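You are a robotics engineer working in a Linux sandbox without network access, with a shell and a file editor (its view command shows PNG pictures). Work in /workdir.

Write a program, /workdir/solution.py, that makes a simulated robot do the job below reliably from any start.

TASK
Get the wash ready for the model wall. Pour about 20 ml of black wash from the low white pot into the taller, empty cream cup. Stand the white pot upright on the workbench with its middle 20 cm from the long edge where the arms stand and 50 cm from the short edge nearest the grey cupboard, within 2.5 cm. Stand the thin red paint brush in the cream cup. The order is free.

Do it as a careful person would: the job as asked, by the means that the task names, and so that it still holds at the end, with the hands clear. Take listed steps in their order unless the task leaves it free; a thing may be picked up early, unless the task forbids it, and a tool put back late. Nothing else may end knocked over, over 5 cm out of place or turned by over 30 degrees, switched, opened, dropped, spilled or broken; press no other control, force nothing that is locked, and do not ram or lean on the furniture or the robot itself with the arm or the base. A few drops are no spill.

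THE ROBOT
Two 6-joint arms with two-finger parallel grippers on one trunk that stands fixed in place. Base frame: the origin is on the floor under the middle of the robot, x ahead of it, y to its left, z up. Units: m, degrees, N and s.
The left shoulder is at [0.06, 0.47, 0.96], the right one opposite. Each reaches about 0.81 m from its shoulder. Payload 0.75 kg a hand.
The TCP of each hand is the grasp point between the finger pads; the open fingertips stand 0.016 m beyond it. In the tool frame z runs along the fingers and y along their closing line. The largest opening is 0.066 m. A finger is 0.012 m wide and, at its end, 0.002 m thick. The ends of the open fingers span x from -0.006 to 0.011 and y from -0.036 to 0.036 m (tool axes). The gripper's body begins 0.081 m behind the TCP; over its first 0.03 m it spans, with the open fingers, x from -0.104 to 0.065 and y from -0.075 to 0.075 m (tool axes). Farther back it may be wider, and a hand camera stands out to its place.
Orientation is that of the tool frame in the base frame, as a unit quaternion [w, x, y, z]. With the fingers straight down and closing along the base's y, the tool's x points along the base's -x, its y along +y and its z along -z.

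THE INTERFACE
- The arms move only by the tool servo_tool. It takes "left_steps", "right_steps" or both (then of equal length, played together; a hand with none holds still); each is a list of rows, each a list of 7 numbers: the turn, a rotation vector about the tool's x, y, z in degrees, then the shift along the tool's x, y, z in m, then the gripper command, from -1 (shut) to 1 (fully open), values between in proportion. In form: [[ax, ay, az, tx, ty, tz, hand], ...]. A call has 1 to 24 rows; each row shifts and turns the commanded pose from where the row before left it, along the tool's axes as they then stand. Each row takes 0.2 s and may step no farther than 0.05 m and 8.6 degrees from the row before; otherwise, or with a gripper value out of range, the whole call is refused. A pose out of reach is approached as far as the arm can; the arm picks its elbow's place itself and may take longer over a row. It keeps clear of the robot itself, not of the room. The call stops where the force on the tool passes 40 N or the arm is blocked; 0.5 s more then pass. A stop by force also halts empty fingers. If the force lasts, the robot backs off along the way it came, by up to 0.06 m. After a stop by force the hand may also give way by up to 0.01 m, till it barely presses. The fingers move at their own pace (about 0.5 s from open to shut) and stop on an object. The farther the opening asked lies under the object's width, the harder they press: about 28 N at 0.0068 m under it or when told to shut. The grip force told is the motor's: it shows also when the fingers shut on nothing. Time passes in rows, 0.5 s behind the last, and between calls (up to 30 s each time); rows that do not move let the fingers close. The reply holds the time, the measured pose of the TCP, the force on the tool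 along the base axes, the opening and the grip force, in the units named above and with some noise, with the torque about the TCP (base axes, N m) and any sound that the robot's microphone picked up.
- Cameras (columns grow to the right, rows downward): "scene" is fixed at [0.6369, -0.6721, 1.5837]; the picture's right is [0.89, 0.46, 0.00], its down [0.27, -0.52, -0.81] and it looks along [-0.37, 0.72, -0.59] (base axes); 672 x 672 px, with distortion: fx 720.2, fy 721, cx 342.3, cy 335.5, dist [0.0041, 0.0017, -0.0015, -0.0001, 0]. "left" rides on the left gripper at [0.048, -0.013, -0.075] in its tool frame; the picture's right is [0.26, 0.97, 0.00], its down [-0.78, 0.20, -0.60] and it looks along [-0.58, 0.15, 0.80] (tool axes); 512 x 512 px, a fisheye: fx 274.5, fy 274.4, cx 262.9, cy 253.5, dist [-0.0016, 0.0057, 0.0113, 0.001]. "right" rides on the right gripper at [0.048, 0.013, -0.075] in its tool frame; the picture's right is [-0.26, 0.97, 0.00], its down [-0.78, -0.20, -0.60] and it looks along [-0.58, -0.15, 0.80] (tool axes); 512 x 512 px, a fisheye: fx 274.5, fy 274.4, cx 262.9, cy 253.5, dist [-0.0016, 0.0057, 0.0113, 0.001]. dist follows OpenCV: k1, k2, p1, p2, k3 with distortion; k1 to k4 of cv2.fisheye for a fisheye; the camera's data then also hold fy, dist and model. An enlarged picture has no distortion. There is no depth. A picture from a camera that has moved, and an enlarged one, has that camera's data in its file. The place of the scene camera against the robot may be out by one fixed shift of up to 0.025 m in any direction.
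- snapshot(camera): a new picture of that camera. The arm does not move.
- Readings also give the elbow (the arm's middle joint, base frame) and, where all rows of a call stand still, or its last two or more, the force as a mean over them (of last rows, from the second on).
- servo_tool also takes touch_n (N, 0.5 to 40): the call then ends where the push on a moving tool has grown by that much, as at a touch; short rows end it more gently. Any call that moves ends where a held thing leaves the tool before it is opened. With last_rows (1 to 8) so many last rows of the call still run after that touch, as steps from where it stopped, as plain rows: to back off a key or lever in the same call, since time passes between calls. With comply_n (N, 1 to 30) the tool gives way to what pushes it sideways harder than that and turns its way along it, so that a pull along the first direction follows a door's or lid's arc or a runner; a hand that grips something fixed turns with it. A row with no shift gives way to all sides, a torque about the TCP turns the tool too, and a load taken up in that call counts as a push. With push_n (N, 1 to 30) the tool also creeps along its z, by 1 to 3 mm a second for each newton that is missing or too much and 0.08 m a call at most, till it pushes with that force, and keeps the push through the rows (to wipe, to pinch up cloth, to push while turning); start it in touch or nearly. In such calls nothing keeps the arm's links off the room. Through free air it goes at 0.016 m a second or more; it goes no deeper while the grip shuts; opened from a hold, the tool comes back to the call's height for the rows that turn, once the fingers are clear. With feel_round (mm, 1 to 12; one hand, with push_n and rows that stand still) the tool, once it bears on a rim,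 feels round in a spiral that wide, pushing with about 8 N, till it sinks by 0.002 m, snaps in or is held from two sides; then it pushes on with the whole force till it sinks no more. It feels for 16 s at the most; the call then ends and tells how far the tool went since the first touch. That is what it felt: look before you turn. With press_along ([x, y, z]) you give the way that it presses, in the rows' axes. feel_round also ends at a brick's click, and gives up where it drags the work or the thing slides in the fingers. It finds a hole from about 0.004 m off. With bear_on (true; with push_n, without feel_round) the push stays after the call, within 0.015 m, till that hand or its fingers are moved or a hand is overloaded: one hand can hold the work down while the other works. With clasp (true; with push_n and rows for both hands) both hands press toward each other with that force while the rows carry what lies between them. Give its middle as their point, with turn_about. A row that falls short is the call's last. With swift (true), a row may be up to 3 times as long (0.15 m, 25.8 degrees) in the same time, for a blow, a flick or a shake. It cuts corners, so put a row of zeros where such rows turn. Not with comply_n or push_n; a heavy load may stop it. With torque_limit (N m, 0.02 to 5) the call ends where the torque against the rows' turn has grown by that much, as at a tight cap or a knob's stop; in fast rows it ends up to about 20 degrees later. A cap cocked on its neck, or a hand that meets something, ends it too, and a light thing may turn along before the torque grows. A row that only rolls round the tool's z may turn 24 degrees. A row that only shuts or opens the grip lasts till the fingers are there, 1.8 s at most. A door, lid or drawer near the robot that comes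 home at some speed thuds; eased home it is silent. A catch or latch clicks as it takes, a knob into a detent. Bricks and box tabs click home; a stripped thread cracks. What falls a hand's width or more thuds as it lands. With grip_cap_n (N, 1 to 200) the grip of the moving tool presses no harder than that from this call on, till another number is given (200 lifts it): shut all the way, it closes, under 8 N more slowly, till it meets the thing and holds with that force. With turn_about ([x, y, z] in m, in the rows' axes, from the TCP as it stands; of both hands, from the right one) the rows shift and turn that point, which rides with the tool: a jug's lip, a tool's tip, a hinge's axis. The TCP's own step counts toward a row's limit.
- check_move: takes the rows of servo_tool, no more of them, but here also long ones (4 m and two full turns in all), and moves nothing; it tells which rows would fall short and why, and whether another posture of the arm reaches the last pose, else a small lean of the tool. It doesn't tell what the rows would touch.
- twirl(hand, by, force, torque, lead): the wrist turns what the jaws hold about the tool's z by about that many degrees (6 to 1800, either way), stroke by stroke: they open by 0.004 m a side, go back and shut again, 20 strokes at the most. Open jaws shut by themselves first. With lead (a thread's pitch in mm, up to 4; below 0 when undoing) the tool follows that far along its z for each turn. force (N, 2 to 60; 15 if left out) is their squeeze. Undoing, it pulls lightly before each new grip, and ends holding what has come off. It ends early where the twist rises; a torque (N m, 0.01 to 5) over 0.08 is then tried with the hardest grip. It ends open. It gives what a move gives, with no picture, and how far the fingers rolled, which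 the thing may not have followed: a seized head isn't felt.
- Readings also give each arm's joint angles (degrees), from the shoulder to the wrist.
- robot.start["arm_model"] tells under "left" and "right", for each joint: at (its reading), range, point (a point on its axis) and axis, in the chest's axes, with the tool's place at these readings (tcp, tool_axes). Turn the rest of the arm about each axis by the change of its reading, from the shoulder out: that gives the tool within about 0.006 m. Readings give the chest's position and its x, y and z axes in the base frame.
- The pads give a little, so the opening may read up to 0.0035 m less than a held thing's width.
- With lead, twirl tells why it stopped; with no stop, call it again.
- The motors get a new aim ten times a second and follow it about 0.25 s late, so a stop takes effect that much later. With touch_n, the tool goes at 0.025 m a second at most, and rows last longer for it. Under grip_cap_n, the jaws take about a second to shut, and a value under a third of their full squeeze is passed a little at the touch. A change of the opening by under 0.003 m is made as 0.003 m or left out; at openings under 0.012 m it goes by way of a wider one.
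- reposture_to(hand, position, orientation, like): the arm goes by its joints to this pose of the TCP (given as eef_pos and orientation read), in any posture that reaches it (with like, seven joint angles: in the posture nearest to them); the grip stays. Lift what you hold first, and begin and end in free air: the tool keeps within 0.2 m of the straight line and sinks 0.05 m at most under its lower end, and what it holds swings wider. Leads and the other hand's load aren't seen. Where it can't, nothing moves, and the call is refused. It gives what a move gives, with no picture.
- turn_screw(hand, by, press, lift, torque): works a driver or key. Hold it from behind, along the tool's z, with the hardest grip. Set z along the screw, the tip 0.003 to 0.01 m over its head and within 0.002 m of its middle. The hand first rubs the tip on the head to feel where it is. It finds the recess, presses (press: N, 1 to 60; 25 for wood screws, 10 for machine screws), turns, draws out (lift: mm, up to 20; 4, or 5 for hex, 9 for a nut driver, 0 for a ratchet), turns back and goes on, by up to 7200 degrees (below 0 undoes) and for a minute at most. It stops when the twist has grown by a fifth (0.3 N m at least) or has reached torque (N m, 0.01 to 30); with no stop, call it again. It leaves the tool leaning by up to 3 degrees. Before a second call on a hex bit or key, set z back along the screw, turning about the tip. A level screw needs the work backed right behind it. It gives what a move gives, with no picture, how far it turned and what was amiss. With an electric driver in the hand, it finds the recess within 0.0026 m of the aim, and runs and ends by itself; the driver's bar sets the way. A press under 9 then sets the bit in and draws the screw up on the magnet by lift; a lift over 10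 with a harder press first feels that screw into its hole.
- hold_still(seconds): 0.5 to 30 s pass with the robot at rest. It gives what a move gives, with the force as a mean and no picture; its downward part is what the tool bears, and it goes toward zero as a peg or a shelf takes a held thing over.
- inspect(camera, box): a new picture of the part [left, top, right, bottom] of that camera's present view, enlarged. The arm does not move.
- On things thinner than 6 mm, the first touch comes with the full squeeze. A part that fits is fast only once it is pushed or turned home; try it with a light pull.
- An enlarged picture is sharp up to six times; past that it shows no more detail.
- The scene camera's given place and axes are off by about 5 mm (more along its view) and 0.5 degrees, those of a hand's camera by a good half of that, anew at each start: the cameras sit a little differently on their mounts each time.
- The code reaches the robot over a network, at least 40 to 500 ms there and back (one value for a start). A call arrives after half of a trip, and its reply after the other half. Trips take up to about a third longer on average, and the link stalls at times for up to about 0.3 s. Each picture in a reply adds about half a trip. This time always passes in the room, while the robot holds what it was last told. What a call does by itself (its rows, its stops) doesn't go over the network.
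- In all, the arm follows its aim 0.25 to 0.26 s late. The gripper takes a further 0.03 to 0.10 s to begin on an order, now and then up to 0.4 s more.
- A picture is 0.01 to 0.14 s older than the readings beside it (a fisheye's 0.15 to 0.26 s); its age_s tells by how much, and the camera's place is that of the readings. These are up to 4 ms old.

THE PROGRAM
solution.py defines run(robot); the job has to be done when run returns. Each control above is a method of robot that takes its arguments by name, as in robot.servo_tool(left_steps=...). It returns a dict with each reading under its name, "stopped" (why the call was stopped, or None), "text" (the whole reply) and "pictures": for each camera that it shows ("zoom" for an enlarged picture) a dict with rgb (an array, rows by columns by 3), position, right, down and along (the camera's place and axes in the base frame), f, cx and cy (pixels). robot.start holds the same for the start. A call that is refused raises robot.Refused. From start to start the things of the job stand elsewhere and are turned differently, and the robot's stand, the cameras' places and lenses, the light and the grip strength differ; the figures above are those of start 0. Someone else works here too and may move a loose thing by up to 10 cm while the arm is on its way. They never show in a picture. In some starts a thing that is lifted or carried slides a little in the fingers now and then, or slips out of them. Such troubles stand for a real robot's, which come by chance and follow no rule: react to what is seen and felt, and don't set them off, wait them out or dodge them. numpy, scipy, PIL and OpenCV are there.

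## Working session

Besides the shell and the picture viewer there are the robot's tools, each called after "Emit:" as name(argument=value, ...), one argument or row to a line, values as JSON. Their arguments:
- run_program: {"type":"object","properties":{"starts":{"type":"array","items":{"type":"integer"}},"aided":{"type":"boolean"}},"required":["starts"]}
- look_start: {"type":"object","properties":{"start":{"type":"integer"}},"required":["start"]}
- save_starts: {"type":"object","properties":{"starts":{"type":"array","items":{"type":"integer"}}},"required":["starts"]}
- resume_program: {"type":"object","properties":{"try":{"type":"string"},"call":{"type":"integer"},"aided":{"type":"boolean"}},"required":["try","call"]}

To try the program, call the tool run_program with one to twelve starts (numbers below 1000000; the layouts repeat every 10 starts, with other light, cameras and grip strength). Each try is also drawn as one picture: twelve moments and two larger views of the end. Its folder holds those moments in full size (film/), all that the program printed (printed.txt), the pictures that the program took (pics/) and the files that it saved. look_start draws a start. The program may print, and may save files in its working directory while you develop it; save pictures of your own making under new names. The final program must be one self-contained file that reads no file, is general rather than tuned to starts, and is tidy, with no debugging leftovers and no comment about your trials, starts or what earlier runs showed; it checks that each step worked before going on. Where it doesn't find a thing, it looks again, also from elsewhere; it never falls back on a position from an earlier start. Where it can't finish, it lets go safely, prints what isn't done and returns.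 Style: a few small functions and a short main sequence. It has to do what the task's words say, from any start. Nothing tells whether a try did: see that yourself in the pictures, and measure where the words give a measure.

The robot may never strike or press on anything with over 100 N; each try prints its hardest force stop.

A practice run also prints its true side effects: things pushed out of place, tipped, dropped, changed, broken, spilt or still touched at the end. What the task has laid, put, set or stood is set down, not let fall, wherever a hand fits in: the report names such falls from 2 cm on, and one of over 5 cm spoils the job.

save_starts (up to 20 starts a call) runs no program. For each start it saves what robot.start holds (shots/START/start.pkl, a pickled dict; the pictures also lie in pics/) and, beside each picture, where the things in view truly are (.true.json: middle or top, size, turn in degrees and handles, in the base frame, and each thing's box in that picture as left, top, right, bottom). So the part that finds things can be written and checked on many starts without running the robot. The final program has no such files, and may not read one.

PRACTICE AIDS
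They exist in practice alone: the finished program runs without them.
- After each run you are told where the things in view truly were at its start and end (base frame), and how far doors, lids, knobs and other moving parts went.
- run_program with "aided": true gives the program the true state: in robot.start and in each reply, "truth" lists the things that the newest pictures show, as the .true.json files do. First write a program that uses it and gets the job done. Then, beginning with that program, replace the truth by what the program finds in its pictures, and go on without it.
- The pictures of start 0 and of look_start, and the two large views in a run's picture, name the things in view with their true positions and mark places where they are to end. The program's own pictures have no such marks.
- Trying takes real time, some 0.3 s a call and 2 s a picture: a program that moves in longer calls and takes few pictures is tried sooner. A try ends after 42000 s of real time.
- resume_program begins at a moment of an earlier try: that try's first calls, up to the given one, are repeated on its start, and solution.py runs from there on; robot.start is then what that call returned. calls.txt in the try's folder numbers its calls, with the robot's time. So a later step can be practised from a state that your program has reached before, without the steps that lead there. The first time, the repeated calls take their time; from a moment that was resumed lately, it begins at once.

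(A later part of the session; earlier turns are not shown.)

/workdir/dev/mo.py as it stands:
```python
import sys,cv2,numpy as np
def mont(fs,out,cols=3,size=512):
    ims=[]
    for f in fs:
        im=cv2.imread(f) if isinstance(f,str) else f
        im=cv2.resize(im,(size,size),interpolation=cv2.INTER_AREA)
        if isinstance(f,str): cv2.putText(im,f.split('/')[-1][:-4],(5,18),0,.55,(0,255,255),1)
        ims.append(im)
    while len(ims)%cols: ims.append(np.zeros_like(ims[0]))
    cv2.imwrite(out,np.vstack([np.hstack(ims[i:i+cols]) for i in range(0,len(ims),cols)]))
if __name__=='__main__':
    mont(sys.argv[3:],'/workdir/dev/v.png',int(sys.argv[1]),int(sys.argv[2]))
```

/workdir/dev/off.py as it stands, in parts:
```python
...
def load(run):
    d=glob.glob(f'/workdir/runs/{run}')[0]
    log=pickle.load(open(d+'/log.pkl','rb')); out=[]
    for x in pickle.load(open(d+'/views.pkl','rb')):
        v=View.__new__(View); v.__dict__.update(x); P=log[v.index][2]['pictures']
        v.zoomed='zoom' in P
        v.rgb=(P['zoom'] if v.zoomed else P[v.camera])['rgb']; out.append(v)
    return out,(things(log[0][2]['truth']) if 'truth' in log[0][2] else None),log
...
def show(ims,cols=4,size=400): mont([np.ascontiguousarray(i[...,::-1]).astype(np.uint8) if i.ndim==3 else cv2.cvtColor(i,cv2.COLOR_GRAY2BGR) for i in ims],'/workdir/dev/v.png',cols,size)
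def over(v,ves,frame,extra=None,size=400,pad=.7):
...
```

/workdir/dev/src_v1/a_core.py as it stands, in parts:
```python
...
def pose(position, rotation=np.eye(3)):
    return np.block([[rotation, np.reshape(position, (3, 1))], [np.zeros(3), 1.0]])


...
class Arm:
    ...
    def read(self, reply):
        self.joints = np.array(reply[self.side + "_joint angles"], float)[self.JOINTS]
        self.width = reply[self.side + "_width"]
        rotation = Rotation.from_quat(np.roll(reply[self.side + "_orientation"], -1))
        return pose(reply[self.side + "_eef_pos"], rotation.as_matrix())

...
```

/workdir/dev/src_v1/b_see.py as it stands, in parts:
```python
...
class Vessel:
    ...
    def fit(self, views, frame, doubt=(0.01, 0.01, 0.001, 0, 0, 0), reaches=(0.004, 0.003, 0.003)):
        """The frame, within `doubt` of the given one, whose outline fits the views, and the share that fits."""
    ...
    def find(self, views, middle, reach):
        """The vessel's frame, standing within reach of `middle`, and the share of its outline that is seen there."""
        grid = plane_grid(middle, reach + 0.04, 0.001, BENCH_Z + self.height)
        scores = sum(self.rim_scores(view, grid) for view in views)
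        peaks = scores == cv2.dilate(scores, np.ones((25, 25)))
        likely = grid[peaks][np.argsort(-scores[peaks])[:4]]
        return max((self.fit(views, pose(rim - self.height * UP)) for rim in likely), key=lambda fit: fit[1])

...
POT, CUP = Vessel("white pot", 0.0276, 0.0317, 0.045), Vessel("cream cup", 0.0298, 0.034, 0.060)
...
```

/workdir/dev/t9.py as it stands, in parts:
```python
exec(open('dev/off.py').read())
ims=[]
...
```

Emit:
run_program(
  starts=[40,41,42,43,44,45,46,47,48,49],
  aided=true,
)

```text
start 40: the program ran to its end; ended at 435 s after 229 calls; force stops 0; side effects: none; picture: runs/021_start40/film.png
truly, at the start (base frame, m): wash pot middle [0.532, 0.222, 0.883], turned 133.0 degrees; mixing cup middle [0.386, 0.222, 0.89], turned -102.0 degrees; workbench top [0.75, -0.09, 0.86], turned 90.0 degrees; red paint brush middle [0.359, -0.132, 0.867], turned 91.0 degrees; lid middle [0.4, 0.35, 0.953], turned 65.0 degrees; lid middle [0.408, 0.408, 0.953], turned 77.0 degrees; black paint bottle middle [0.4, 0.35, 0.909], turned 65.0 degrees; lid middle [0.4, 0.466, 0.953], turned 89.0 degrees; white paint bottle middle [0.408, 0.408, 0.909], turned 77.0 degrees; grey paint bottle middle [0.4, 0.466, 0.909], turned 89.0 degrees; lid middle [0.408, 0.524, 0.953], turned 101.0 degrees; dryer speed switch middle [0.487, -0.376, 0.91], slid to 0.0 (shut 0.0, open 0.02); small model wall middle [0.52, 0.38, 0.889], turned -84.0 degrees; umber paint bottle middle [0.408, 0.524, 0.909], turned 101.0 degrees; dryer heat switch middle [0.481, -0.324, 0.902], slid to 0.01 (shut 0.0, open 0.02); hair dryer middle [0.537, -0.369, 0.9], turned 6.0 degrees
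truly, at the end (base frame, m): wash pot middle [0.551, 0.249, 0.883], turned 137.0 degrees; mixing cup middle [0.386, 0.222, 0.89], turned -102.0 degrees; workbench top [0.75, -0.09, 0.86], turned 90.0 degrees; red paint brush middle [0.419, 0.212, 0.931], turned 164.0 degrees; lid middle [0.408, 0.408, 0.953], turned 77.0 degrees; lid middle [0.4, 0.35, 0.953], turned 65.0 degrees; lid middle [0.4, 0.466, 0.953], turned 89.0 degrees; lid middle [0.408, 0.524, 0.953], turned 101.0 degrees; white paint bottle middle [0.408, 0.408, 0.909], turned 77.0 degrees; black paint bottle middle [0.4, 0.35, 0.909], turned 65.0 degrees; grey paint bottle middle [0.4, 0.466, 0.909], turned 89.0 degrees; lid middle [0.4, 0.582, 0.953], turned 113.0 degrees; umber paint bottle middle [0.408, 0.524, 0.909], turned 101.0 degrees; dryer speed switch middle [0.487, -0.376, 0.91], slid to 0.0 (shut 0.0, open 0.02); ochre paint bottle middle [0.4, 0.582, 0.909], turned 113.0 degrees; dryer heat switch middle [0.481, -0.324, 0.902], slid to 0.01 (shut 0.0, open 0.02)
truly, parts that move: dryer speed switch slides from 0 (shut) to 20 (open) mm: 0 at the start, 0 to 0 on the way, 0 at the end; dryer heat switch slides from 0 (shut) to 20 (open) mm: 10 at the start, 10 to 10 on the way, 10 at the end; water spray bottle trigger turns from 0 (shut) to 20 (open) degrees: -0 at the start, -0 to -0 on the way, -0 at the end
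cup 0.0; pot 41.7; cup 16.4; pot 23.1; cup 22.5; pot 18.6; cup 23.7;

start 41: the program ran to its end; ended at 367 s after 194 calls; force stops 0; side effects: none; picture: runs/021_start41/film.png
truly, at the start (base frame, m): wash pot middle [0.632, 0.251, 0.883], turned -136.0 degrees; mixing cup middle [0.411, 0.202, 0.89], turned 54.0 degrees; workbench top [0.75, -0.09, 0.86], turned 90.0 degrees; red paint brush middle [0.359, -0.132, 0.867], turned 91.0 degrees; lid middle [0.4, 0.35, 0.953], turned 65.0 degrees; lid middle [0.408, 0.408, 0.953], turned 77.0 degrees; black paint bottle middle [0.4, 0.35, 0.909], turned 65.0 degrees; lid middle [0.4, 0.466, 0.953], turned 89.0 degrees; white paint bottle middle [0.408, 0.408, 0.909], turned 77.0 degrees; grey paint bottle middle [0.4, 0.466, 0.909], turned 89.0 degrees; lid middle [0.408, 0.524, 0.953], turned 101.0 degrees; dryer speed switch middle [0.487, -0.376, 0.91], slid to 0.0 (shut 0.0, open 0.02); small model wall middle [0.52, 0.38, 0.889], turned -84.0 degrees; dryer heat switch middle [0.481, -0.324, 0.902], slid to 0.01 (shut 0.0, open 0.02); hair dryer middle [0.537, -0.369, 0.9], turned 6.0 degrees; umber paint bottle middle [0.408, 0.524, 0.909], turned 101.0 degrees
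truly, at the end (base frame, m): wash pot middle [0.554, 0.247, 0.883], turned -150.0 degrees; mixing cup middle [0.411, 0.202, 0.89], turned 54.0 degrees; workbench top [0.75, -0.09, 0.86], turned 90.0 degrees; red paint brush middle [0.399, 0.234, 0.931], turned -65.0 degrees; lid middle [0.408, 0.408, 0.953], turned 77.0 degrees; lid middle [0.4, 0.35, 0.953], turned 65.0 degrees; lid middle [0.4, 0.466, 0.953], turned 89.0 degrees; lid middle [0.408, 0.524, 0.953], turned 101.0 degrees; white paint bottle middle [0.408, 0.408, 0.909], turned 77.0 degrees; black paint bottle middle [0.4, 0.35, 0.909], turned 65.0 degrees; grey paint bottle middle [0.4, 0.466, 0.909], turned 89.0 degrees; lid middle [0.4, 0.582, 0.953], turned 113.0 degrees; umber paint bottle middle [0.408, 0.524, 0.909], turned 101.0 degrees; dryer speed switch middle [0.487, -0.376, 0.91], slid to 0.0 (shut 0.0, open 0.02); dryer heat switch middle [0.481, -0.324, 0.902], slid to 0.01 (shut 0.0, open 0.02); ochre paint bottle middle [0.4, 0.582, 0.909], turned 113.0 degrees
truly, parts that move: dryer speed switch slides from 0 (shut) to 20 (open) mm: 0 at the start, 0 to 0 on the way, 0 at the end; dryer heat switch slides from 0 (shut) to 20 (open) mm: 10 at the start, 10 to 10 on the way, 10 at the end; water spray bottle trigger turns from 0 (shut) to 20 (open) degrees: -0 at the start, -0 to -0 on the way, -0 at the end
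cup 0.0; pot 39.8; cup 18.1; pot 22.2; stand_brush: the brush is not in the fingers
cup 20.4;

start 42: the program ran to its end; ended at 531 s after 264 calls; force stops 0; side effects: none; picture: runs/021_start42/film.png
truly, at the start (base frame, m): wash pot middle [0.645, 0.276, 0.883], turned 95.0 degrees; mixing cup middle [0.448, 0.172, 0.89], turned -75.0 degrees; workbench top [0.75, -0.09, 0.86], turned 90.0 degrees; red paint brush middle [0.359, -0.132, 0.867], turned 91.0 degrees; model wall middle [0.456, -0.05, 0.895], turned 137.0 degrees; lid middle [0.4, 0.582, 0.953], turned 113.0 degrees; brush pot middle [0.425, 0.67, 0.913], turned 90.0 degrees; ochre paint bottle middle [0.4, 0.582, 0.909], turned 113.0 degrees; lid middle [0.408, 0.524, 0.953], turned 101.0 degrees; cracked wall end middle [0.503, -0.095, 0.88], turned 137.0 degrees; long palette middle [0.443, 0.084, 0.864], turned 90.0 degrees; square palette middle [0.498, 0.012, 0.864], turned 90.0 degrees; umber paint bottle middle [0.408, 0.524, 0.909], turned 101.0 degrees; lid middle [0.4, 0.466, 0.953], turned 89.0 degrees; green paint brush middle [0.56, -0.119, 0.866], turned 54.0 degrees; grey paint bottle middle [0.4, 0.466, 0.909], turned 89.0 degrees
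truly, at the end (base frame, m): wash pot middle [0.645, 0.276, 0.883], turned 95.0 degrees; mixing cup middle [0.448, 0.172, 0.89], turned -75.0 degrees; workbench top [0.75, -0.09, 0.86], turned 90.0 degrees; red paint brush middle [0.423, 0.196, 0.931], turned -40.0 degrees; lid middle [0.408, 0.408, 0.953], turned 77.0 degrees; lid middle [0.4, 0.35, 0.953], turned 65.0 degrees; lid middle [0.4, 0.466, 0.953], turned 89.0 degrees; lid middle [0.408, 0.524, 0.953], turned 101.0 degrees; white paint bottle middle [0.408, 0.408, 0.909], turned 77.0 degrees; black paint bottle middle [0.4, 0.35, 0.909], turned 65.0 degrees; grey paint bottle middle [0.4, 0.466, 0.909], turned 89.0 degrees; lid middle [0.4, 0.582, 0.953], turned 113.0 degrees; umber paint bottle middle [0.408, 0.524, 0.909], turned 101.0 degrees; dryer speed switch middle [0.487, -0.376, 0.91], slid to 0.0 (shut 0.0, open 0.02); dryer heat switch middle [0.481, -0.324, 0.902], slid to 0.01 (shut 0.0, open 0.02); ochre paint bottle middle [0.4, 0.582, 0.909], turned 113.0 degrees
truly, parts that move: dryer heat switch slides from 0 (shut) to 20 (open) mm: 10 at the start, 10 to 10 on the way, 10 at the end; dryer speed switch slides from 0 (shut) to 20 (open) mm: 0 at the start, 0 to 0 on the way, 0 at the end; water spray bottle trigger turns from 0 (shut) to 20 (open) degrees: -0 at the start, -0 to -0 on the way, -0 at the end
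cup 0.0; pot 45.7; pour_wash: the pot is not where it was
cup 0.0; pot 45.7; pour_wash: the pot is not where it was
cup 0.0; pot 45.5; pour_wash: the pot is not where it was
cup 0.0; pot 45.5; pour_wash: the pot is not where it was
Not done: pouring 20 ml of wash into the cup.
pot 45.5; stand_pot: the pot is not where it was
pot 45.5; stand_pot: the pot is not where it was
pot 45.7; stand_pot: the pot is not where it was
pot 45.7; stand_pot: the pot is not where it was
Not done: standing the pot on its spot.
cup 0.0;

start 43: the program ran to its end; ended at 538 s after 289 calls; force stops 1, the hardest at 40 N; side effects: none; picture: runs/021_start43/film.png
truly, at the start (base frame, m): wash pot middle [0.693, 0.221, 0.883], turned -21.0 degrees; mixing cup middle [0.342, 0.175, 0.89], turned -173.0 degrees; workbench top [0.7, -0.14, 0.86], turned 90.0 degrees; red paint brush middle [0.309, -0.182, 0.867], turned 91.0 degrees; lid middle [0.35, 0.3, 0.953], turned 65.0 degrees; lid middle [0.358, 0.358, 0.953], turned 77.0 degrees; black paint bottle middle [0.35, 0.3, 0.909], turned 65.0 degrees; dryer speed switch middle [0.437, -0.426, 0.91], slid to 0.0 (shut 0.0, open 0.02); white paint bottle middle [0.358, 0.358, 0.909], turned 77.0 degrees; lid middle [0.35, 0.416, 0.953], turned 89.0 degrees; foam offcut middle [0.33, 0.082, 0.861], turned 140.0 degrees; dryer heat switch middle [0.431, -0.374, 0.902], slid to 0.01 (shut 0.0, open 0.02); hair dryer middle [0.487, -0.419, 0.9], turned 6.0 degrees; grey paint bottle middle [0.35, 0.416, 0.909], turned 89.0 degrees; long palette middle [0.393, 0.034, 0.864], turned 90.0 degrees; small model wall middle [0.47, 0.33, 0.889], turned -84.0 degrees
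truly, at the end (base frame, m): wash pot middle [0.502, 0.201, 0.883], turned -11.0 degrees; mixing cup middle [0.342, 0.175, 0.89], turned -173.0 degrees; workbench top [0.7, -0.14, 0.86], turned 90.0 degrees; red paint brush middle [0.376, 0.179, 0.93], turned -172.0 degrees; lid middle [0.35, 0.416, 0.953], turned 89.0 degrees; lid middle [0.358, 0.358, 0.953], turned 77.0 degrees; lid middle [0.358, 0.474, 0.953], turned 101.0 degrees; lid middle [0.35, 0.3, 0.953], turned 65.0 degrees; lid middle [0.35, 0.532, 0.953], turned 113.0 degrees; grey paint bottle middle [0.35, 0.416, 0.909], turned 89.0 degrees; white paint bottle middle [0.358, 0.358, 0.909], turned 77.0 degrees; umber paint bottle middle [0.358, 0.474, 0.909], turned 101.0 degrees; black paint bottle middle [0.35, 0.3, 0.909], turned 65.0 degrees; dryer speed switch middle [0.437, -0.426, 0.91], slid to 0.0 (shut 0.0, open 0.02); ochre paint bottle middle [0.35, 0.532, 0.909], turned 113.0 degrees; dryer heat switch middle [0.431, -0.374, 0.902], slid to 0.01 (shut 0.0, open 0.02)
truly, parts that move: dryer speed switch slides from 0 (shut) to 20 (open) mm: 0 at the start, 0 to 0 on the way, 0 at the end; dryer heat switch slides from 0 (shut) to 20 (open) mm: 10 at the start, 10 to 10 on the way, 10 at the end; water spray bottle trigger turns from 0 (shut) to 20 (open) degrees: -0 at the start, -0 to -0 on the way, -0 at the end
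cup 0.0; pot 44.3; pour_wash: the left arm was stopped on its way
cup 0.0; pot 44.1; cup 14.4; pot 27.4; cup 19.4; pot 24.6; stand_brush: the brush is not where it was
cup 20.4;

start 44: the program ran to its end; ended at 657 s after 331 calls; force stops 0; side effects: none; picture: runs/021_start44/film.png
truly, at the start (base frame, m): wash pot middle [0.655, 0.2, 0.883], turned -74.0 degrees; mixing cup middle [0.391, 0.174, 0.89], turned -106.0 degrees; workbench top [0.7, -0.14, 0.86], turned 90.0 degrees; red paint brush middle [0.309, -0.182, 0.867], turned 91.0 degrees; lid middle [0.35, 0.3, 0.953], turned 65.0 degrees; lid middle [0.358, 0.358, 0.953], turned 77.0 degrees; black paint bottle middle [0.35, 0.3, 0.909], turned 65.0 degrees; model wall middle [0.406, -0.1, 0.895], turned 137.0 degrees; white paint bottle middle [0.358, 0.358, 0.909], turned 77.0 degrees; lid middle [0.35, 0.416, 0.953], turned 89.0 degrees; long palette middle [0.393, 0.034, 0.864], turned 90.0 degrees; square palette middle [0.448, -0.038, 0.864], turned 90.0 degrees; cracked wall end middle [0.453, -0.145, 0.88], turned 137.0 degrees; grey paint bottle middle [0.35, 0.416, 0.909], turned 89.0 degrees; small model wall middle [0.47, 0.33, 0.889], turned -84.0 degrees; lid middle [0.358, 0.474, 0.953], turned 101.0 degrees
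truly, at the end (base frame, m): wash pot middle [0.655, 0.2, 0.883], turned -74.0 degrees; mixing cup middle [0.392, 0.173, 0.89], turned -106.0 degrees; workbench top [0.7, -0.14, 0.86], turned 90.0 degrees; red paint brush middle [0.377, 0.203, 0.931], turned -61.0 degrees; lid middle [0.35, 0.416, 0.953], turned 89.0 degrees; lid middle [0.358, 0.358, 0.953], turned 77.0 degrees; lid middle [0.358, 0.474, 0.953], turned 101.0 degrees; lid middle [0.35, 0.3, 0.953], turned 65.0 degrees; lid middle [0.35, 0.532, 0.953], turned 113.0 degrees; grey paint bottle middle [0.35, 0.416, 0.909], turned 89.0 degrees; white paint bottle middle [0.358, 0.358, 0.909], turned 77.0 degrees; umber paint bottle middle [0.358, 0.474, 0.909], turned 101.0 degrees; black paint bottle middle [0.35, 0.3, 0.909], turned 65.0 degrees; dryer speed switch middle [0.437, -0.426, 0.91], slid to 0.0 (shut 0.0, open 0.02); ochre paint bottle middle [0.35, 0.532, 0.909], turned 113.0 degrees; dryer heat switch middle [0.431, -0.374, 0.902], slid to 0.01 (shut 0.0, open 0.02)
truly, parts that move: dryer heat switch slides from 0 (shut) to 20 (open) mm: 10 at the start, 10 to 10 on the way, 10 at the end; dryer speed switch slides from 0 (shut) to 20 (open) mm: 0 at the start, 0 to 0 on the way, 0 at the end; water spray bottle trigger turns from 0 (shut) to 20 (open) degrees: -0 at the start, -0 to -0 on the way, -0 at the end
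cup 0.0; pot 43.4; pour_wash: the pot is not where it was
cup 0.0; pot 43.6; pour_wash: the pot is not where it was
cup 0.0; pot 43.4; pour_wash: the pot is not where it was
cup 0.0; pot 43.6; pour_wash: the pot is not where it was
Not done: pouring 20 ml of wash into the cup.
pot 43.4; stand_pot: the pot is not where it was
pot 43.4; stand_pot: the pot is not where it was
pot 43.6; stand_pot: the pot is not where it was
pot 43.6; stand_pot: the pot is not where it was
Not done: standing the pot on its spot.
stand_brush: the brush is not in the fingers
stand_brush: the brush is not in the fingers
cup 0.0;

start 45: the program ran to its end; ended at 531 s after 237 calls; force stops 0; side effects: none; picture: runs/021_start45/film.png
truly, at the start (base frame, m): wash pot middle [0.493, 0.172, 0.883], turned 98.0 degrees; mixing cup middle [0.352, 0.097, 0.89], turned -19.0 degrees; workbench top [0.7, -0.19, 0.86], turned 90.0 degrees; red paint brush middle [0.309, -0.232, 0.867], turned 91.0 degrees; lid middle [0.35, 0.25, 0.953], turned 65.0 degrees; lid middle [0.358, 0.308, 0.953], turned 77.0 degrees; black paint bottle middle [0.35, 0.25, 0.909], turned 65.0 degrees; lid middle [0.35, 0.366, 0.953], turned 89.0 degrees; model wall middle [0.406, -0.15, 0.895], turned 137.0 degrees; long palette middle [0.393, -0.016, 0.864], turned 90.0 degrees; white paint bottle middle [0.358, 0.308, 0.909], turned 77.0 degrees; square palette middle [0.448, -0.088, 0.864], turned 90.0 degrees; grey paint bottle middle [0.35, 0.366, 0.909], turned 89.0 degrees; lid middle [0.358, 0.424, 0.953], turned 101.0 degrees; small model wall middle [0.47, 0.28, 0.889], turned -84.0 degrees; cracked wall end middle [0.453, -0.195, 0.88], turned 137.0 degrees
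truly, at the end (base frame, m): wash pot middle [0.5, 0.154, 0.883], turned 155.0 degrees; mixing cup middle [0.352, 0.097, 0.89], turned -19.0 degrees; workbench top [0.7, -0.19, 0.86], turned 90.0 degrees; red paint brush middle [0.386, 0.103, 0.93], turned -173.0 degrees; lid middle [0.35, 0.366, 0.953], turned 89.0 degrees; lid middle [0.358, 0.424, 0.953], turned 101.0 degrees; lid middle [0.35, 0.482, 0.953], turned 113.0 degrees; lid middle [0.358, 0.308, 0.953], turned 77.0 degrees; lid middle [0.35, 0.25, 0.953], turned 65.0 degrees; grey paint bottle middle [0.35, 0.366, 0.909], turned 89.0 degrees; umber paint bottle middle [0.358, 0.424, 0.909], turned 101.0 degrees; ochre paint bottle middle [0.35, 0.482, 0.909], turned 113.0 degrees; white paint bottle middle [0.358, 0.308, 0.909], turned 77.0 degrees; dryer heat switch middle [0.431, -0.424, 0.902], slid to 0.01 (shut 0.0, open 0.02); dryer speed switch middle [0.437, -0.476, 0.91], slid to 0.0 (shut 0.0, open 0.02); black paint bottle middle [0.35, 0.25, 0.909], turned 65.0 degrees
truly, parts that move: dryer heat switch slides from 0 (shut) to 20 (open) mm: 10 at the start, 10 to 10 on the way, 10 at the end; dryer speed switch slides from 0 (shut) to 20 (open) mm: 0 at the start, 0 to 0 on the way, 0 at the end; water spray bottle trigger turns from 0 (shut) to 20 (open) degrees: -0 at the start, -0 to -0 on the way, -0 at the end
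cup 0.0; pot 43.4; cup 15.1; pot 26.5; cup 17.6; pot 23.5; cup 23.2;

start 46: the program ran to its end; ended at 327 s after 167 calls; force stops 0; side effects: none; picture: runs/021_start46/film.png
truly, at the start (base frame, m): wash pot middle [0.682, 0.235, 0.883], turned 115.0 degrees; mixing cup middle [0.411, 0.177, 0.89], turned 26.0 degrees; workbench top [0.75, -0.14, 0.86], turned 90.0 degrees; red paint brush middle [0.359, -0.182, 0.867], turned 91.0 degrees; model wall middle [0.456, -0.1, 0.895], turned 137.0 degrees; long palette middle [0.443, 0.034, 0.864], turned 90.0 degrees; brush pot middle [0.425, 0.62, 0.913], turned 90.0 degrees; square palette middle [0.498, -0.038, 0.864], turned 90.0 degrees; lid middle [0.408, 0.474, 0.953], turned 101.0 degrees; cracked wall end middle [0.503, -0.145, 0.88], turned 137.0 degrees; umber paint bottle middle [0.408, 0.474, 0.909], turned 101.0 degrees; rinse tin middle [0.578, 0.015, 0.901], turned 90.0 degrees; lid middle [0.4, 0.416, 0.953], turned 89.0 degrees; lid middle [0.4, 0.3, 0.953], turned 65.0 degrees; green paint brush middle [0.56, -0.169, 0.866], turned 54.0 degrees; grey paint bottle middle [0.4, 0.416, 0.909], turned 89.0 degrees
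truly, at the end (base frame, m): wash pot middle [0.552, 0.2, 0.883], turned 112.0 degrees; mixing cup middle [0.408, 0.179, 0.89], turned 25.0 degrees; workbench top [0.75, -0.14, 0.86], turned 90.0 degrees; red paint brush middle [0.388, 0.207, 0.931], turned -56.0 degrees; lid middle [0.4, 0.416, 0.953], turned 89.0 degrees; lid middle [0.408, 0.358, 0.953], turned 77.0 degrees; lid middle [0.408, 0.474, 0.953], turned 101.0 degrees; lid middle [0.4, 0.3, 0.953], turned 65.0 degrees; grey paint bottle middle [0.4, 0.416, 0.909], turned 89.0 degrees; white paint bottle middle [0.408, 0.358, 0.909], turned 77.0 degrees; umber paint bottle middle [0.408, 0.474, 0.909], turned 101.0 degrees; black paint bottle middle [0.4, 0.3, 0.909], turned 65.0 degrees; dryer speed switch middle [0.487, -0.426, 0.91], slid to 0.0 (shut 0.0, open 0.02); dryer heat switch middle [0.481, -0.374, 0.902], slid to 0.01 (shut 0.0, open 0.02); hair dryer middle [0.537, -0.419, 0.9], turned 6.0 degrees; small model wall middle [0.52, 0.33, 0.889], turned -84.0 degrees
truly, parts that move: dryer heat switch slides from 0 (shut) to 20 (open) mm: 10 at the start, 10 to 10 on the way, 10 at the end; dryer speed switch slides from 0 (shut) to 20 (open) mm: 0 at the start, 0 to 0 on the way, 0 at the end; water spray bottle trigger turns from 0 (shut) to 20 (open) degrees: -0 at the start, -0 to -0 on the way, -0 at the end
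cup 0.0; pot 41.7; cup 18.6; pot 24.2; cup 19.9;

start 47: the program ran to its end; ended at 591 s after 305 calls; force stops 0; side effects: none; picture: runs/021_start47/film.png
truly, at the start (base frame, m): wash pot middle [0.665, 0.197, 0.883], turned 14.0 degrees; mixing cup middle [0.384, 0.125, 0.89], turned 167.0 degrees; workbench top [0.7, -0.14, 0.86], turned 90.0 degrees; red paint brush middle [0.309, -0.182, 0.867], turned 91.0 degrees; model wall middle [0.406, -0.1, 0.895], turned 137.0 degrees; lid middle [0.35, 0.532, 0.953], turned 113.0 degrees; brush pot middle [0.375, 0.62, 0.913], turned 90.0 degrees; long palette middle [0.393, 0.034, 0.864], turned 90.0 degrees; ochre paint bottle middle [0.35, 0.532, 0.909], turned 113.0 degrees; square palette middle [0.448, -0.038, 0.864], turned 90.0 degrees; lid middle [0.358, 0.474, 0.953], turned 101.0 degrees; cracked wall end middle [0.453, -0.145, 0.88], turned 137.0 degrees; rinse tin middle [0.528, 0.015, 0.901], turned 90.0 degrees; umber paint bottle middle [0.358, 0.474, 0.909], turned 101.0 degrees; lid middle [0.35, 0.416, 0.953], turned 89.0 degrees; green paint brush middle [0.51, -0.169, 0.866], turned 54.0 degrees
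truly, at the end (base frame, m): wash pot middle [0.501, 0.197, 0.883], turned 17.0 degrees; mixing cup middle [0.386, 0.124, 0.89], turned 167.0 degrees; workbench top [0.7, -0.14, 0.86], turned 90.0 degrees; red paint brush middle [0.372, 0.155, 0.93], turned -67.0 degrees; lid middle [0.35, 0.416, 0.953], turned 89.0 degrees; lid middle [0.358, 0.358, 0.953], turned 77.0 degrees; lid middle [0.358, 0.474, 0.953], turned 101.0 degrees; lid middle [0.35, 0.3, 0.953], turned 65.0 degrees; lid middle [0.35, 0.532, 0.953], turned 113.0 degrees; grey paint bottle middle [0.35, 0.416, 0.909], turned 89.0 degrees; white paint bottle middle [0.358, 0.358, 0.909], turned 77.0 degrees; umber paint bottle middle [0.358, 0.474, 0.909], turned 101.0 degrees; black paint bottle middle [0.35, 0.3, 0.909], turned 65.0 degrees; dryer speed switch middle [0.437, -0.426, 0.91], slid to 0.0 (shut 0.0, open 0.02); ochre paint bottle middle [0.35, 0.532, 0.909], turned 113.0 degrees; dryer heat switch middle [0.431, -0.374, 0.902], slid to 0.01 (shut 0.0, open 0.02)
truly, parts that move: dryer heat switch slides from 0 (shut) to 20 (open) mm: 10 at the start, 10 to 10 on the way, 10 at the end; dryer speed switch slides from 0 (shut) to 20 (open) mm: 0 at the start, 0 to 0 on the way, 0 at the end; water spray bottle trigger turns from 0 (shut) to 20 (open) degrees: -0 at the start, -0 to -0 on the way, -0 at the end
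cup 0.0; pot 43.6; pour_wash: the pot is not where it was
cup 0.0; pot 43.6; pour_wash: the pot is not where it was
cup 0.0; pot 43.6; pour_wash: the pot is not where it was
cup 0.0; pot 43.6; pour_wash: the pot is not where it was
Not done: pouring 20 ml of wash into the cup.
pot 43.6; stand_pot: the pot is not where it was
pot 43.6; pot 43.6; stand_brush: the brush is not in the fingers
cup 0.0;

start 48: the program ran to its end; ended at 365 s after 197 calls; force stops 0; side effects: none; picture: runs/021_start48/film.png
truly, at the start (base frame, m): wash pot middle [0.622, 0.187, 0.883], turned -21.0 degrees; mixing cup middle [0.412, 0.217, 0.89], turned 106.0 degrees; workbench top [0.75, -0.14, 0.86], turned 90.0 degrees; red paint brush middle [0.359, -0.182, 0.867], turned 91.0 degrees; lid middle [0.4, 0.3, 0.953], turned 65.0 degrees; lid middle [0.408, 0.358, 0.953], turned 77.0 degrees; lid middle [0.4, 0.416, 0.953], turned 89.0 degrees; black paint bottle middle [0.4, 0.3, 0.909], turned 65.0 degrees; white paint bottle middle [0.408, 0.358, 0.909], turned 77.0 degrees; lid middle [0.408, 0.474, 0.953], turned 101.0 degrees; grey paint bottle middle [0.4, 0.416, 0.909], turned 89.0 degrees; model wall middle [0.456, -0.1, 0.895], turned 137.0 degrees; foam offcut middle [0.38, 0.082, 0.861], turned 140.0 degrees; umber paint bottle middle [0.408, 0.474, 0.909], turned 101.0 degrees; long palette middle [0.443, 0.034, 0.864], turned 90.0 degrees; lid middle [0.4, 0.532, 0.953], turned 113.0 degrees
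truly, at the end (base frame, m): wash pot middle [0.548, 0.201, 0.883], turned -5.0 degrees; mixing cup middle [0.415, 0.217, 0.89], turned 106.0 degrees; workbench top [0.75, -0.14, 0.86], turned 90.0 degrees; red paint brush middle [0.384, 0.201, 0.931], turned 17.0 degrees; lid middle [0.4, 0.416, 0.953], turned 89.0 degrees; lid middle [0.408, 0.358, 0.953], turned 77.0 degrees; lid middle [0.408, 0.474, 0.953], turned 101.0 degrees; lid middle [0.4, 0.3, 0.953], turned 65.0 degrees; grey paint bottle middle [0.4, 0.416, 0.909], turned 89.0 degrees; white paint bottle middle [0.408, 0.358, 0.909], turned 77.0 degrees; umber paint bottle middle [0.408, 0.474, 0.909], turned 101.0 degrees; black paint bottle middle [0.4, 0.3, 0.909], turned 65.0 degrees; ochre paint bottle middle [0.4, 0.532, 0.909], turned 113.0 degrees; dryer speed switch middle [0.487, -0.426, 0.91], slid to 0.0 (shut 0.0, open 0.02); dryer heat switch middle [0.481, -0.374, 0.902], slid to 0.01 (shut 0.0, open 0.02); small model wall middle [0.52, 0.33, 0.889], turned -84.0 degrees
truly, parts that move: dryer heat switch slides from 0 (shut) to 20 (open) mm: 10 at the start, 10 to 10 on the way, 10 at the end; dryer speed switch slides from 0 (shut) to 20 (open) mm: 0 at the start, 0 to 0 on the way, 0 at the end; water spray bottle trigger turns from 0 (shut) to 20 (open) degrees: -0 at the start, -0 to -0 on the way, -0 at the end
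cup 0.0; pot 41.5; cup 19.9; pot 22.4; stand_brush: the brush is not in the fingers
cup 18.4;

start 49: the program ran to its end; ended at 561 s after 275 calls; force stops 0; side effects: none; picture: runs/021_start49/film.png
truly, at the start (base frame, m): wash pot middle [0.633, 0.138, 0.883], turned -40.0 degrees; mixing cup middle [0.399, 0.13, 0.89], turned -34.0 degrees; workbench top [0.75, -0.19, 0.86], turned 90.0 degrees; red paint brush middle [0.359, -0.232, 0.867], turned 91.0 degrees; lid middle [0.4, 0.25, 0.953], turned 65.0 degrees; lid middle [0.408, 0.308, 0.953], turned 77.0 degrees; black paint bottle middle [0.4, 0.25, 0.909], turned 65.0 degrees; lid middle [0.4, 0.366, 0.953], turned 89.0 degrees; white paint bottle middle [0.408, 0.308, 0.909], turned 77.0 degrees; foam offcut middle [0.38, 0.032, 0.861], turned 140.0 degrees; grey paint bottle middle [0.4, 0.366, 0.909], turned 89.0 degrees; lid middle [0.408, 0.424, 0.953], turned 101.0 degrees; long palette middle [0.443, -0.016, 0.864], turned 90.0 degrees; model wall middle [0.456, -0.15, 0.895], turned 137.0 degrees; umber paint bottle middle [0.408, 0.424, 0.909], turned 101.0 degrees; small model wall middle [0.52, 0.28, 0.889], turned -84.0 degrees
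truly, at the end (base frame, m): wash pot middle [0.55, 0.149, 0.883], turned -69.0 degrees; mixing cup middle [0.388, 0.137, 0.89], turned -33.0 degrees; workbench top [0.75, -0.19, 0.86], turned 90.0 degrees; red paint brush middle [0.364, 0.161, 0.932], turned -55.0 degrees; lid middle [0.4, 0.366, 0.953], turned 89.0 degrees; lid middle [0.408, 0.308, 0.953], turned 77.0 degrees; lid middle [0.4, 0.25, 0.953], turned 65.0 degrees; grey paint bottle middle [0.4, 0.366, 0.909], turned 89.0 degrees; white paint bottle middle [0.408, 0.308, 0.909], turned 77.0 degrees; black paint bottle middle [0.4, 0.25, 0.909], turned 65.0 degrees; dryer heat switch middle [0.481, -0.424, 0.902], slid to 0.01 (shut 0.0, open 0.02); dryer speed switch middle [0.487, -0.476, 0.91], slid to 0.0 (shut 0.0, open 0.02); hair dryer middle [0.537, -0.469, 0.9], turned 6.0 degrees; small model wall middle [0.52, 0.28, 0.889], turned -84.0 degrees; bare foam block middle [0.56, 0.42, 0.892], turned -102.0 degrees; model wall middle [0.456, -0.15, 0.895], turned 137.0 degrees
truly, parts that move: dryer heat switch slides from 0 (shut) to 20 (open) mm: 10 at the start, 10 to 10 on the way, 10 at the end; dryer speed switch slides from 0 (shut) to 20 (open) mm: 0 at the start, 0 to 0 on the way, 0 at the end; water spray bottle trigger turns from 0 (shut) to 20 (open) degrees: -0 at the start, -0 to -0 on the way, -0 at the end
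cup 0.0; pot 37.5; cup 0.0; pot 16.9; cup 31.2; pour_wash: the cup holds 31 ml
cup 33.8; pour_wash: the cup holds 34 ml
cup 33.5; pour_wash: the cup holds 34 ml
cup 33.5; pour_wash: the cup holds 34 ml
Not done: pouring 20 ml of wash into the cup.
pot 0.0; cup 33.3; let_go: the left arm fell short of its aim
```

```bash
cd /workdir; for s in 40 41 42 43 44 45 46 47 48 49; do ls -l --time-style=full-iso runs/021_start$s/notes.txt | awk '{printf "%s ", substr($7,1,5)}'; done; echo; for s in 42 44 47 43; do echo == $s; awk '/< plan_pot/{p=1} p{print} /TROUBLE|STOP|> inspect/{if(p)exit}' runs/021_start$s/notes.txt | sed 's/ dq.*//' | cut -c1-150 | head -22; done
```

```text
11:55 11:44 11:22 12:00 11:24 12:08 11:38 11:24 11:43 12:15 
== 42
< plan_pot 1.6s (array([  30.    ,    1.8337,  -24.4608, -107.3527]), array([10.    , 38.2132, 55.426 ]))
 mv 53 left 158.2 [0.612 0.28  1.004] err [ 1.   1.7 -0.3] [ 0.3 -0.1  0.1] q [ 22.  28.  64. -10.  61.  29.]
 mv 54 left 160.1 [0.61  0.28  0.961] err [-1.   2.3 -2.7] [ 0.6  0.7 -0.2] q [ 22.  29.  70. -11.  55.  31.]
 mv 55 left 161.2 [0.611 0.281 0.962] err [ 0.1  2.5 -2.6] [0.4 0.3 0.2] q [ 22.  29.  70. -12.  54.  31.]
 mv 56 left 162.2 [0.611 0.279 0.961] err [-0.5  0.6 -2.9] [-0.1  0.5  0. ] q [ 22.  29.  70. -11.  54.  31.]
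 mv 57 left 163.2 [0.61  0.277 0.962] err [-0.7 -1.4 -2.5] [0.  0.2 0. ] q [ 22.  29.  70. -11.  54.  31.]
   fit white pot 58 [0.6411 0.2789 0.8579] 1.0
 mv 59 left 165.9 [0.61  0.277 0.927] err [-0.5 -1.2 -0.5] [-0.   0.2 -0. ] q [ 22.  31.  75. -12.  49.  33.]
   fit white pot 60 [0.6409 0.2791 0.8577] 1.0
 mv 61 left 168.7 [0.609 0.28  0.894] err [-1.   1.9  0.9] [ 0.1 -0.1 -0.1] q [ 22.  33.  78. -14.  43.  36.]
 mv 62 left 169.7 [0.61  0.28  0.892] err [ 0.5  1.9 -0.4] [0.3 0.1 0.2] q [ 22.  33.  78. -14.  44.  36.]
 mv 63 left 170.7 [0.61  0.277 0.893] err [-0.  -0.8 -0.1] [ 0.1 -0.   0.3] q [ 22.  33.  78. -15.  44.  36.]
   fit white pot 64 [0.6287 0.2812 0.8598] 0.61
 mv 65 left 174.5 [0.611 0.278 1.015] err [ 1.5  1.1 -5.5] [ 0.1  0.1 -0.1] q [ 22.  28.  62. -10.  63.  29.]
 mv 66 left 178.7 [0.277 0.396 1.148] err [-3.5 -3.4  7.8] [ 1.2 -2.3  0.6] q [-25. -38. 121.  54.  93. -85.]
 mv 68 right 181.4 [ 0.279 -0.404  1.143] err [-1.  -1.7  1.5] [ 0.4 -0.4 -0.2] q [-26. -37. 120.  50.  93. -89.]
 mv 69 right 182.4 [ 0.281 -0.405  1.141] err [ 1.  -5.1  1.4] [ 0.3 -1.  -0.4] q [-25. -37. 120.  50.  92. -88.]
> inspect
== 44
< plan_pot 2.3s (array([  40.    ,   -4.1636,  -21.5947, -111.6561]), array([10.    , 39.4919, 57.2384]))
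 mv 54 left 154.8 [0.62  0.203 0.999] err [ 0.1 -4.1 -6. ] [ 0.   0.3 -0.3] q [ 30.  31.  64. -18.  50.  36.]
 mv 55 left 156.4 [0.619 0.204 0.965] err [-0.8 -3.6  0.4] [-0.   0.2 -0.2] q [ 30.  32.  69. -20.  44.  39.]
 mv 56 left 157.6 [0.619 0.204 0.963] err [-0.8 -2.8 -1.8] [ 0.1  0.  -0.2] q [ 30.  32.  70. -21.  44.  40.]
 mv 57 left 158.7 [0.618 0.205 0.961] err [-1.9 -2.  -3.2] [-0.1  0.4 -0.1] q [ 30.  32.  70. -20.  44.  40.]
 mv 58 left 159.7 [0.62  0.207 0.966] err [ 0.6 -0.2  1.6] [-0.2 -0.1 -0.2] q [ 29.  32.  69. -20.  44.  39.]
   fit white pot 59 [0.6501 0.2057 0.8578] 1.0
 mv 60 left 162.7 [0.618 0.207 0.928] err [-1.  -1.4  0.4] [-0.4  0.2 -0.4] q [ 30.  34.  74. -23.  38.  42.]
 mv 61 left 163.7 [0.618 0.209 0.926] err [-1.1  0.8 -1.5] [0.1 0.5 0.2] q [ 30.  34.  74. -23.  39.  43.]
 mv 62 left 164.8 [0.619 0.207 0.929] err [ 0.1 -1.4  1.3] [ 0.1 -0.2 -0.1] q [ 30.  34.  73. -24.  39.  43.]
   fit white pot 63 [0.6498 0.2057 0.8571] 0.98
 mv 64 left 167.9 [0.618 0.206 0.893] err [-0.6 -1.5  1.2] [-0.1 -0.4 -0.2] q [ 30.  36.  77. -28.  33.  48.]
 mv 65 left 168.9 [0.618 0.206 0.892] err [-1.3 -2.  -0.5] [-0.2  0.3  0.1] q [ 30.  36.  76. -26.  34.  48.]
 mv 66 left 170.0 [0.619 0.206 0.893] err [ 0.2 -1.7  0.6] [-0.2 -0.2  0.2] q [ 30.  36.  76. -27.  34.  48.]
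 mv 68 left 173.8 [0.621 0.208 1.018] err [ 2.1  1.9 -2. ] [ 0.2 -0.   0.9] q [ 30.  30.  62. -18.  53.  36.]
 mv 69 left 178.3 [0.279 0.403 1.143] err [-1.2  3.7  3.2] [ 0.9 -1.2  1.2] q [-27. -37. 120.  53.  93. -85.]
 mv 71 right 180.9 [ 0.28  -0.404  1.145] err [-1.3 -1.2  1.4] [ 0.2 -0.8 -0.2] q [-26. -37. 120.  51.  94. -86.]
 mv 72 right 182.0 [ 0.281 -0.403  1.143] err [ 1.2 -3.5  2.8] [ 0.7 -1.5 -0.6] q [-25. -37. 120.  50.  93. -85.]
> inspect
== 47
< plan_pot 1.7s (array([  40.    ,   -4.1297,  -21.3797, -116.3557]), array([10.    , 39.3637, 57.0527]))
 mv 53 left 157.2 [0.636 0.201 0.993] err [ -0.1   1.4 -12.3] [ 0.8  1.5 -0.2] q [ 30.  36.  57. -19.  55.  36.]
 mv 54 left 158.8 [0.636 0.203 0.964] err [ 0.1  3.  -1.3] [0.4 0.2 0.1] q [ 30.  36.  64. -22.  48.  40.]
 mv 55 left 159.8 [0.637 0.201 0.965] err [ 0.2  1.2 -0.3] [-0.1  0.   0.2] q [ 30.  36.  63. -22.  48.  41.]
   fit white pot 56 [0.6671 0.1984 0.8591] 1.0
 mv 57 left 162.7 [0.636 0.202 0.926] err [-0.2  1.8 -2.6] [0.4 0.3 0.1] q [ 30.  38.  67. -24.  43.  44.]
 mv 58 left 163.7 [0.636 0.201 0.927] err [-0.1  0.5 -2.2] [0.2 0.1 0.1] q [ 30.  38.  67. -24.  42.  44.]
 mv 59 left 164.8 [0.636 0.2   0.927] err [-0.6 -0.2 -2.5] [ 0.2  0.3 -0.2] q [ 30.  38.  67. -24.  42.  44.]
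 mv 60 left 165.8 [0.636 0.201 0.927] err [-0.  -0.1 -1.7] [ 0.2  0.1 -0.1] q [ 30.  38.  67. -24.  42.  44.]
   fit white pot 61 [0.6666 0.1981 0.8588] 0.99
 mv 62 left 168.7 [0.635 0.202 0.894] err [-0.4  1.7  0.5] [0.4 0.1 0.1] q [ 30.  40.  70. -27.  38.  48.]
   fit white pot 63 [0.6658 0.1981 0.859 ] 0.97
 mv 64 left 171.1 [0.648 0.204 0.893] err [ 0.3  4.4 -0.7] [ 0.  -0.1  0.6] q [ 29.  42.  66. -26.  39.  46.]
 mv 65 left 172.1 [0.647 0.201 0.893] err [-0.9  1.3 -0.8] [0.1 0.  0.3] q [ 29.  42.  66. -26.  39.  46.]
   fit white pot 66 [0.6597 0.1955 0.8595] 0.64
 mv 67 left 176.2 [0.647 0.198 1.013] err [ 0.3 -2.8 -6.6] [ 0.1  0.6 -0.6] q [ 29.  38.  50. -18.  59.  34.]
 mv 68 left 180.9 [0.275 0.396 1.149] err [-5.  -3.   8.8] [ 1.  -2.5  0.1] q [-24. -38. 120.  51.  94. -81.]
 mv 70 right 183.6 [ 0.283 -0.407  1.145] err [ 0.3 -4.1  1.1] [ 0.3 -0.7 -0.7] q [-25. -36. 118.  49.  95. -89.]
 mv 71 right 184.6 [ 0.281 -0.405  1.143] err [ 1.5 -5.4  2.6] [ 0.4 -0.8 -0.4] q [-24. -36. 119.  48.  95. -89.]
> inspect
== 43
< plan_pot 3.2s (array([  40.    ,  -21.7667,  -21.5461, -116.2303]), array([10.    , 38.9798, 56.5017]))
 mv 54 left 147.6 [0.663 0.225 0.998] err [-0.6 -3.6 -7.1] [-0.   0.7 -0.2] q [23. 36. 57. -3. 48. -2.]
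 mv 55 left 149.1 [0.664 0.225 0.965] err [ 0.2 -3.8 -0.8] [ 0.1  0.  -0.5] q [23. 36. 62. -3. 42. -2.]
 mv 56 left 149.9 [0.664 0.225 0.964] err [ 0.2 -3.8 -1.3] [-0.1  0.1 -0.2] q [23. 36. 62. -3. 42. -2.]
 mv 57 left 150.8 [0.664 0.229 0.961] err [ 0.6  0.4 -4.1] [-0.   0.4  0. ] q [22. 36. 63. -3. 42. -2.]
 mv 58 left 151.7 [0.664 0.23  0.965] err [ 0.4  1.  -0.8] [-0.   0.1  0.1] q [22. 36. 63. -3. 41. -2.]
   fit white pot 59 [0.6915 0.2166 0.8594] 1.0
 mv 60 left 154.1 [0.661 0.227 0.926] err [-1.9 -0.9 -3.1] [ 0.4 -0.  -0. ] q [23. 38. 68. -4. 35. -1.]
 mv 61 left 154.9 [0.661 0.225 0.929] err [-1.3 -2.9 -0.6] [ 0.1  0.3 -0.2] q [23. 38. 67. -3. 36. -2.]
 mv 62 left 155.8 [0.661 0.229 0.924] err [-1.7  1.2 -5.3] [-0.1  0.6  0.1] q [22. 38. 68. -3. 36. -2.]
 mv 63 left 156.7 [0.663 0.23  0.93 ] err [-0.1  1.7  0.5] [0.1 0.  0.2] q [22. 38. 67. -3. 36. -2.]
   fit white pot 64 [0.6914 0.2164 0.8593] 0.99
   fit white pot 64 [0.65   0.2379 0.8593] 0.56
 mv 65 left 158.9 [0.661 0.228 0.897] err [-1.7 -0.3  2.4] [-0.1 -0.3 -0.1] q [23. 39. 71. -3. 30. -2.]
 mv 66 left 159.7 [0.66  0.228 0.891] err [-2.3 -0.2 -3. ] [ 0.1  0.2 -0.2] q [23. 40. 70. -3. 30. -2.]
 mv 67 left 160.6 [0.661 0.229 0.892] err [-1.5  0.9 -2. ] [ 0.   0.3 -0.2] q [22. 40. 70. -2. 30. -2.]
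 mv 68 left 161.5 [0.664 0.228 0.896] err [ 1.  -0.1  1.9] [-0.1 -0.1 -0.2] q [22. 40. 70. -2. 31. -2.]
   fit white pot 69 [0.6908 0.2163 0.8588] 0.96
 mv 70 left 163.5 [0.676 0.223 0.895] err [ 1.6 -0.1  1. ] [-0.1 -0.1  0.1] q [23. 43. 64. -3. 33. -2.]
   fit white pot 71 [0.6912 0.2159 0.8588] 0.97
 mv 72 left 166.5 [0.693 0.214 0.894] err [-0.2 -0.7  0.6] [ 0.1 -0.4 -0.1] q [23. 47. 56. -4. 36. -1.]
> track_pot
```

```bash
cd /workdir && cat > dev/t10.py <<'E'
exec(open('dev/off.py').read())
ims=[]
for s,i,p in ((42,64,[0.6409,0.2791,0.8577]),(44,67,[0.6498,0.2057,0.8571]),(47,66,[0.6658,0.1981,0.859])):
    V,T,log=load(f'021_start{s}'); v=[v for v in V if v.index==i][0]
    print(POT.fit([v],pose(p))[0][:3,3],POT.fit([v],pose(p))[1],POT.find([v],p,0)[1])
    ims+= [v.rgb, over(v,POT,pose(p))]
show(ims[::2]+ims[1::2],3,400)
E
python3 dev/t10.py; awk '/> track_pot/{p=1} p{print} /TROUBLE|> inspect/{if(p)exit}' runs/021_start43/notes.txt | grep -v '^>' | sed 's/ dq.* w / w /' | cut -c1-170 | head -40
```

```text
[0.6407 0.2792 0.857 ] 0.9333333333333333 0.6222222222222222
[0.6496 0.2055 0.8565] 0.9666666666666667 0.5333333333333333
[0.6664 0.1983 0.8585] 0.9222222222222223 0.6
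   fit white pot 74 [0.6937 0.2151 0.8578] 0.89
   fit white pot 74 [0.6938 0.2151 0.8578] 0.91
< track_pot 0.2s (array([ 1.0662, -0.0285, 36.7044]), array([ -0.1, -38.1,   0. ]), 'tilt', np.float64(2.0))
 mv 75 left 170.1 [0.694 0.215 0.916] err [ 1.6 -0.7  1. ] [-0.2 -0.3  0.1] q [23. 48. 51. -3. 44. -1.] w 0.0579
   fit white pot 76 [0.6936 0.2157 0.8806] 0.87
   fit white pot 76 [0.6937 0.2157 0.8806] 0.84
< track_pot 0.2s (array([ 1.1742, -0.9545, 35.8177]), array([  0.1, -37.3,  -0. ]), 'tilt', np.float64(1.2))
 mv 77 left 173.7 [0.692 0.216 1.008] err [ 0.6  1.8 -1.8] [0.  0.2 0.4] q [23. 49. 29. -4. 65. -1.] w 0.0579
   fit white pot 78 [0.6913 0.2175 0.9714] 0.89
   fit white pot 78 [0.6914 0.2175 0.9714] 0.84
< track_pot 0.1s (array([ 1.1948, -0.9175, 36.4197]), array([  0.5, -37.6,  -0.2]), 'tilt', np.float64(0.7))
STOP 79 stopped in row 3 (left hand): the force on the tool passed its limit at 40 N (the readings are from after the stop); the commanded pose is now the measured one
EXTRA 79 {'stops so far': '1, the hardest at 40 N'}
 mv 79 left 175.6 [0.687 0.22  1.002] err [327.   10.5  -9.4] [ 0.8  0.8 93.7] q [22. 46. 36. -2. 61. -3.] w 0.0579
EXTRA 80 {'stops so far': '1, the hardest at 40 N'}
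 mv 80 left 176.4 [0.686 0.219 1.009] err [-0.4 -1.3 -2.4] [ 0.8  0.  -0.1] q [23. 46. 36. -4. 61. -2.] w 0.0579
   fit white pot 81 [0.6845 0.2206 0.9727] 0.86
   fit white pot 81 [0.6846 0.2206 0.9728] 0.96
< track_pot 0.1s (array([ 1.433 , -0.581 , 36.2831]), array([  0.2, -37.6,  -0.1]), 'tilt', np.float64(1.1))
EXTRA 82 {'stops so far': '1, the hardest at 40 N'}
 mv 82 left 180.9 [0.503 0.197 1.02 ] err [0.  0.1 8.5] [-0.5 -1.3  0.4] q [33.  8. 95. -5. 38. -0.] w 0.0579
EXTRA 83 {'stops so far': '1, the hardest at 40 N'}
 mv 83 left 181.8 [0.504 0.198 1.012] err [0.7 0.2 1. ] [ 0.5 -0.9 -0.1] q [33.  9. 95. -5. 38. -1.] w 0.0579
EXTRA 84 {'stops so far': '1, the hardest at 40 N'}
 mv 84 left 182.7 [0.503 0.197 1.011] err [ 0.2 -0.7  0.1] [ 0.3 -0.  -0.2] q [33. 10. 95. -4. 39. -1.] w 0.0579
   fit white pot 85 [0.5026 0.1979 0.9745] 0.9
   fit white pot 85 [0.5026 0.1979 0.9745] 0.9
< track_pot 0.2s (array([ 1.2792, -0.2753, 36.8897]), array([  0. , -37.6,  -0. ]), 'tilt', np.float64(0.5))
EXTRA 86 {'stops so far': '1, the hardest at 40 N'}
 mv 86 left 185.9 [0.504 0.199 0.938] err [0.8 1.2 1.1] [-0.2 -0.2  0.4] q [ 32.  14. 103.  -3.  25.  -2.] w 0.0579
   fit white pot 87 [0.5033 0.1998 0.9002] 0.89
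   fit white pot 87 [0.5033 0.1999 0.9002] 0.89
< track_pot 0.2s (array([ 1.4607, -0.3807, 37.7798]), array([ -0.2, -37.3,   0.1]), 'tilt', np.float64(0.5))
EXTRA 88 {'stops so far': '1, the hardest at 40 N'}
 mv 88 left 188.3 [0.503 0.199 0.91 ] err [ 0.2  1.1 -0.3] [ 0.1 -0.3  0.1] q [ 32.  17. 105.  -3.  21.  -2.] w 0.0579
STOP 89 stopped in row 13 (left hand): the force on the tool changed by as much as was asked; the commanded pose now lies on the row's line, as far along as the tool got
EXTRA 89 {'stops so far': '1, the hardest at 40 N'}
 mv 89 left 191.4 [0.505 0.2   0.895] err [ 1.5  1.4 15.4] [-0.2 -0.5  0.2] q [ 32.  18. 106.  -3.  17.  -2.] w 0.0579
EXTRA 90 {'stops so far': '1, the hardest at 40 N'}
EXTRA 91 {'stops so far': '1, the hardest at 40 N'}
```

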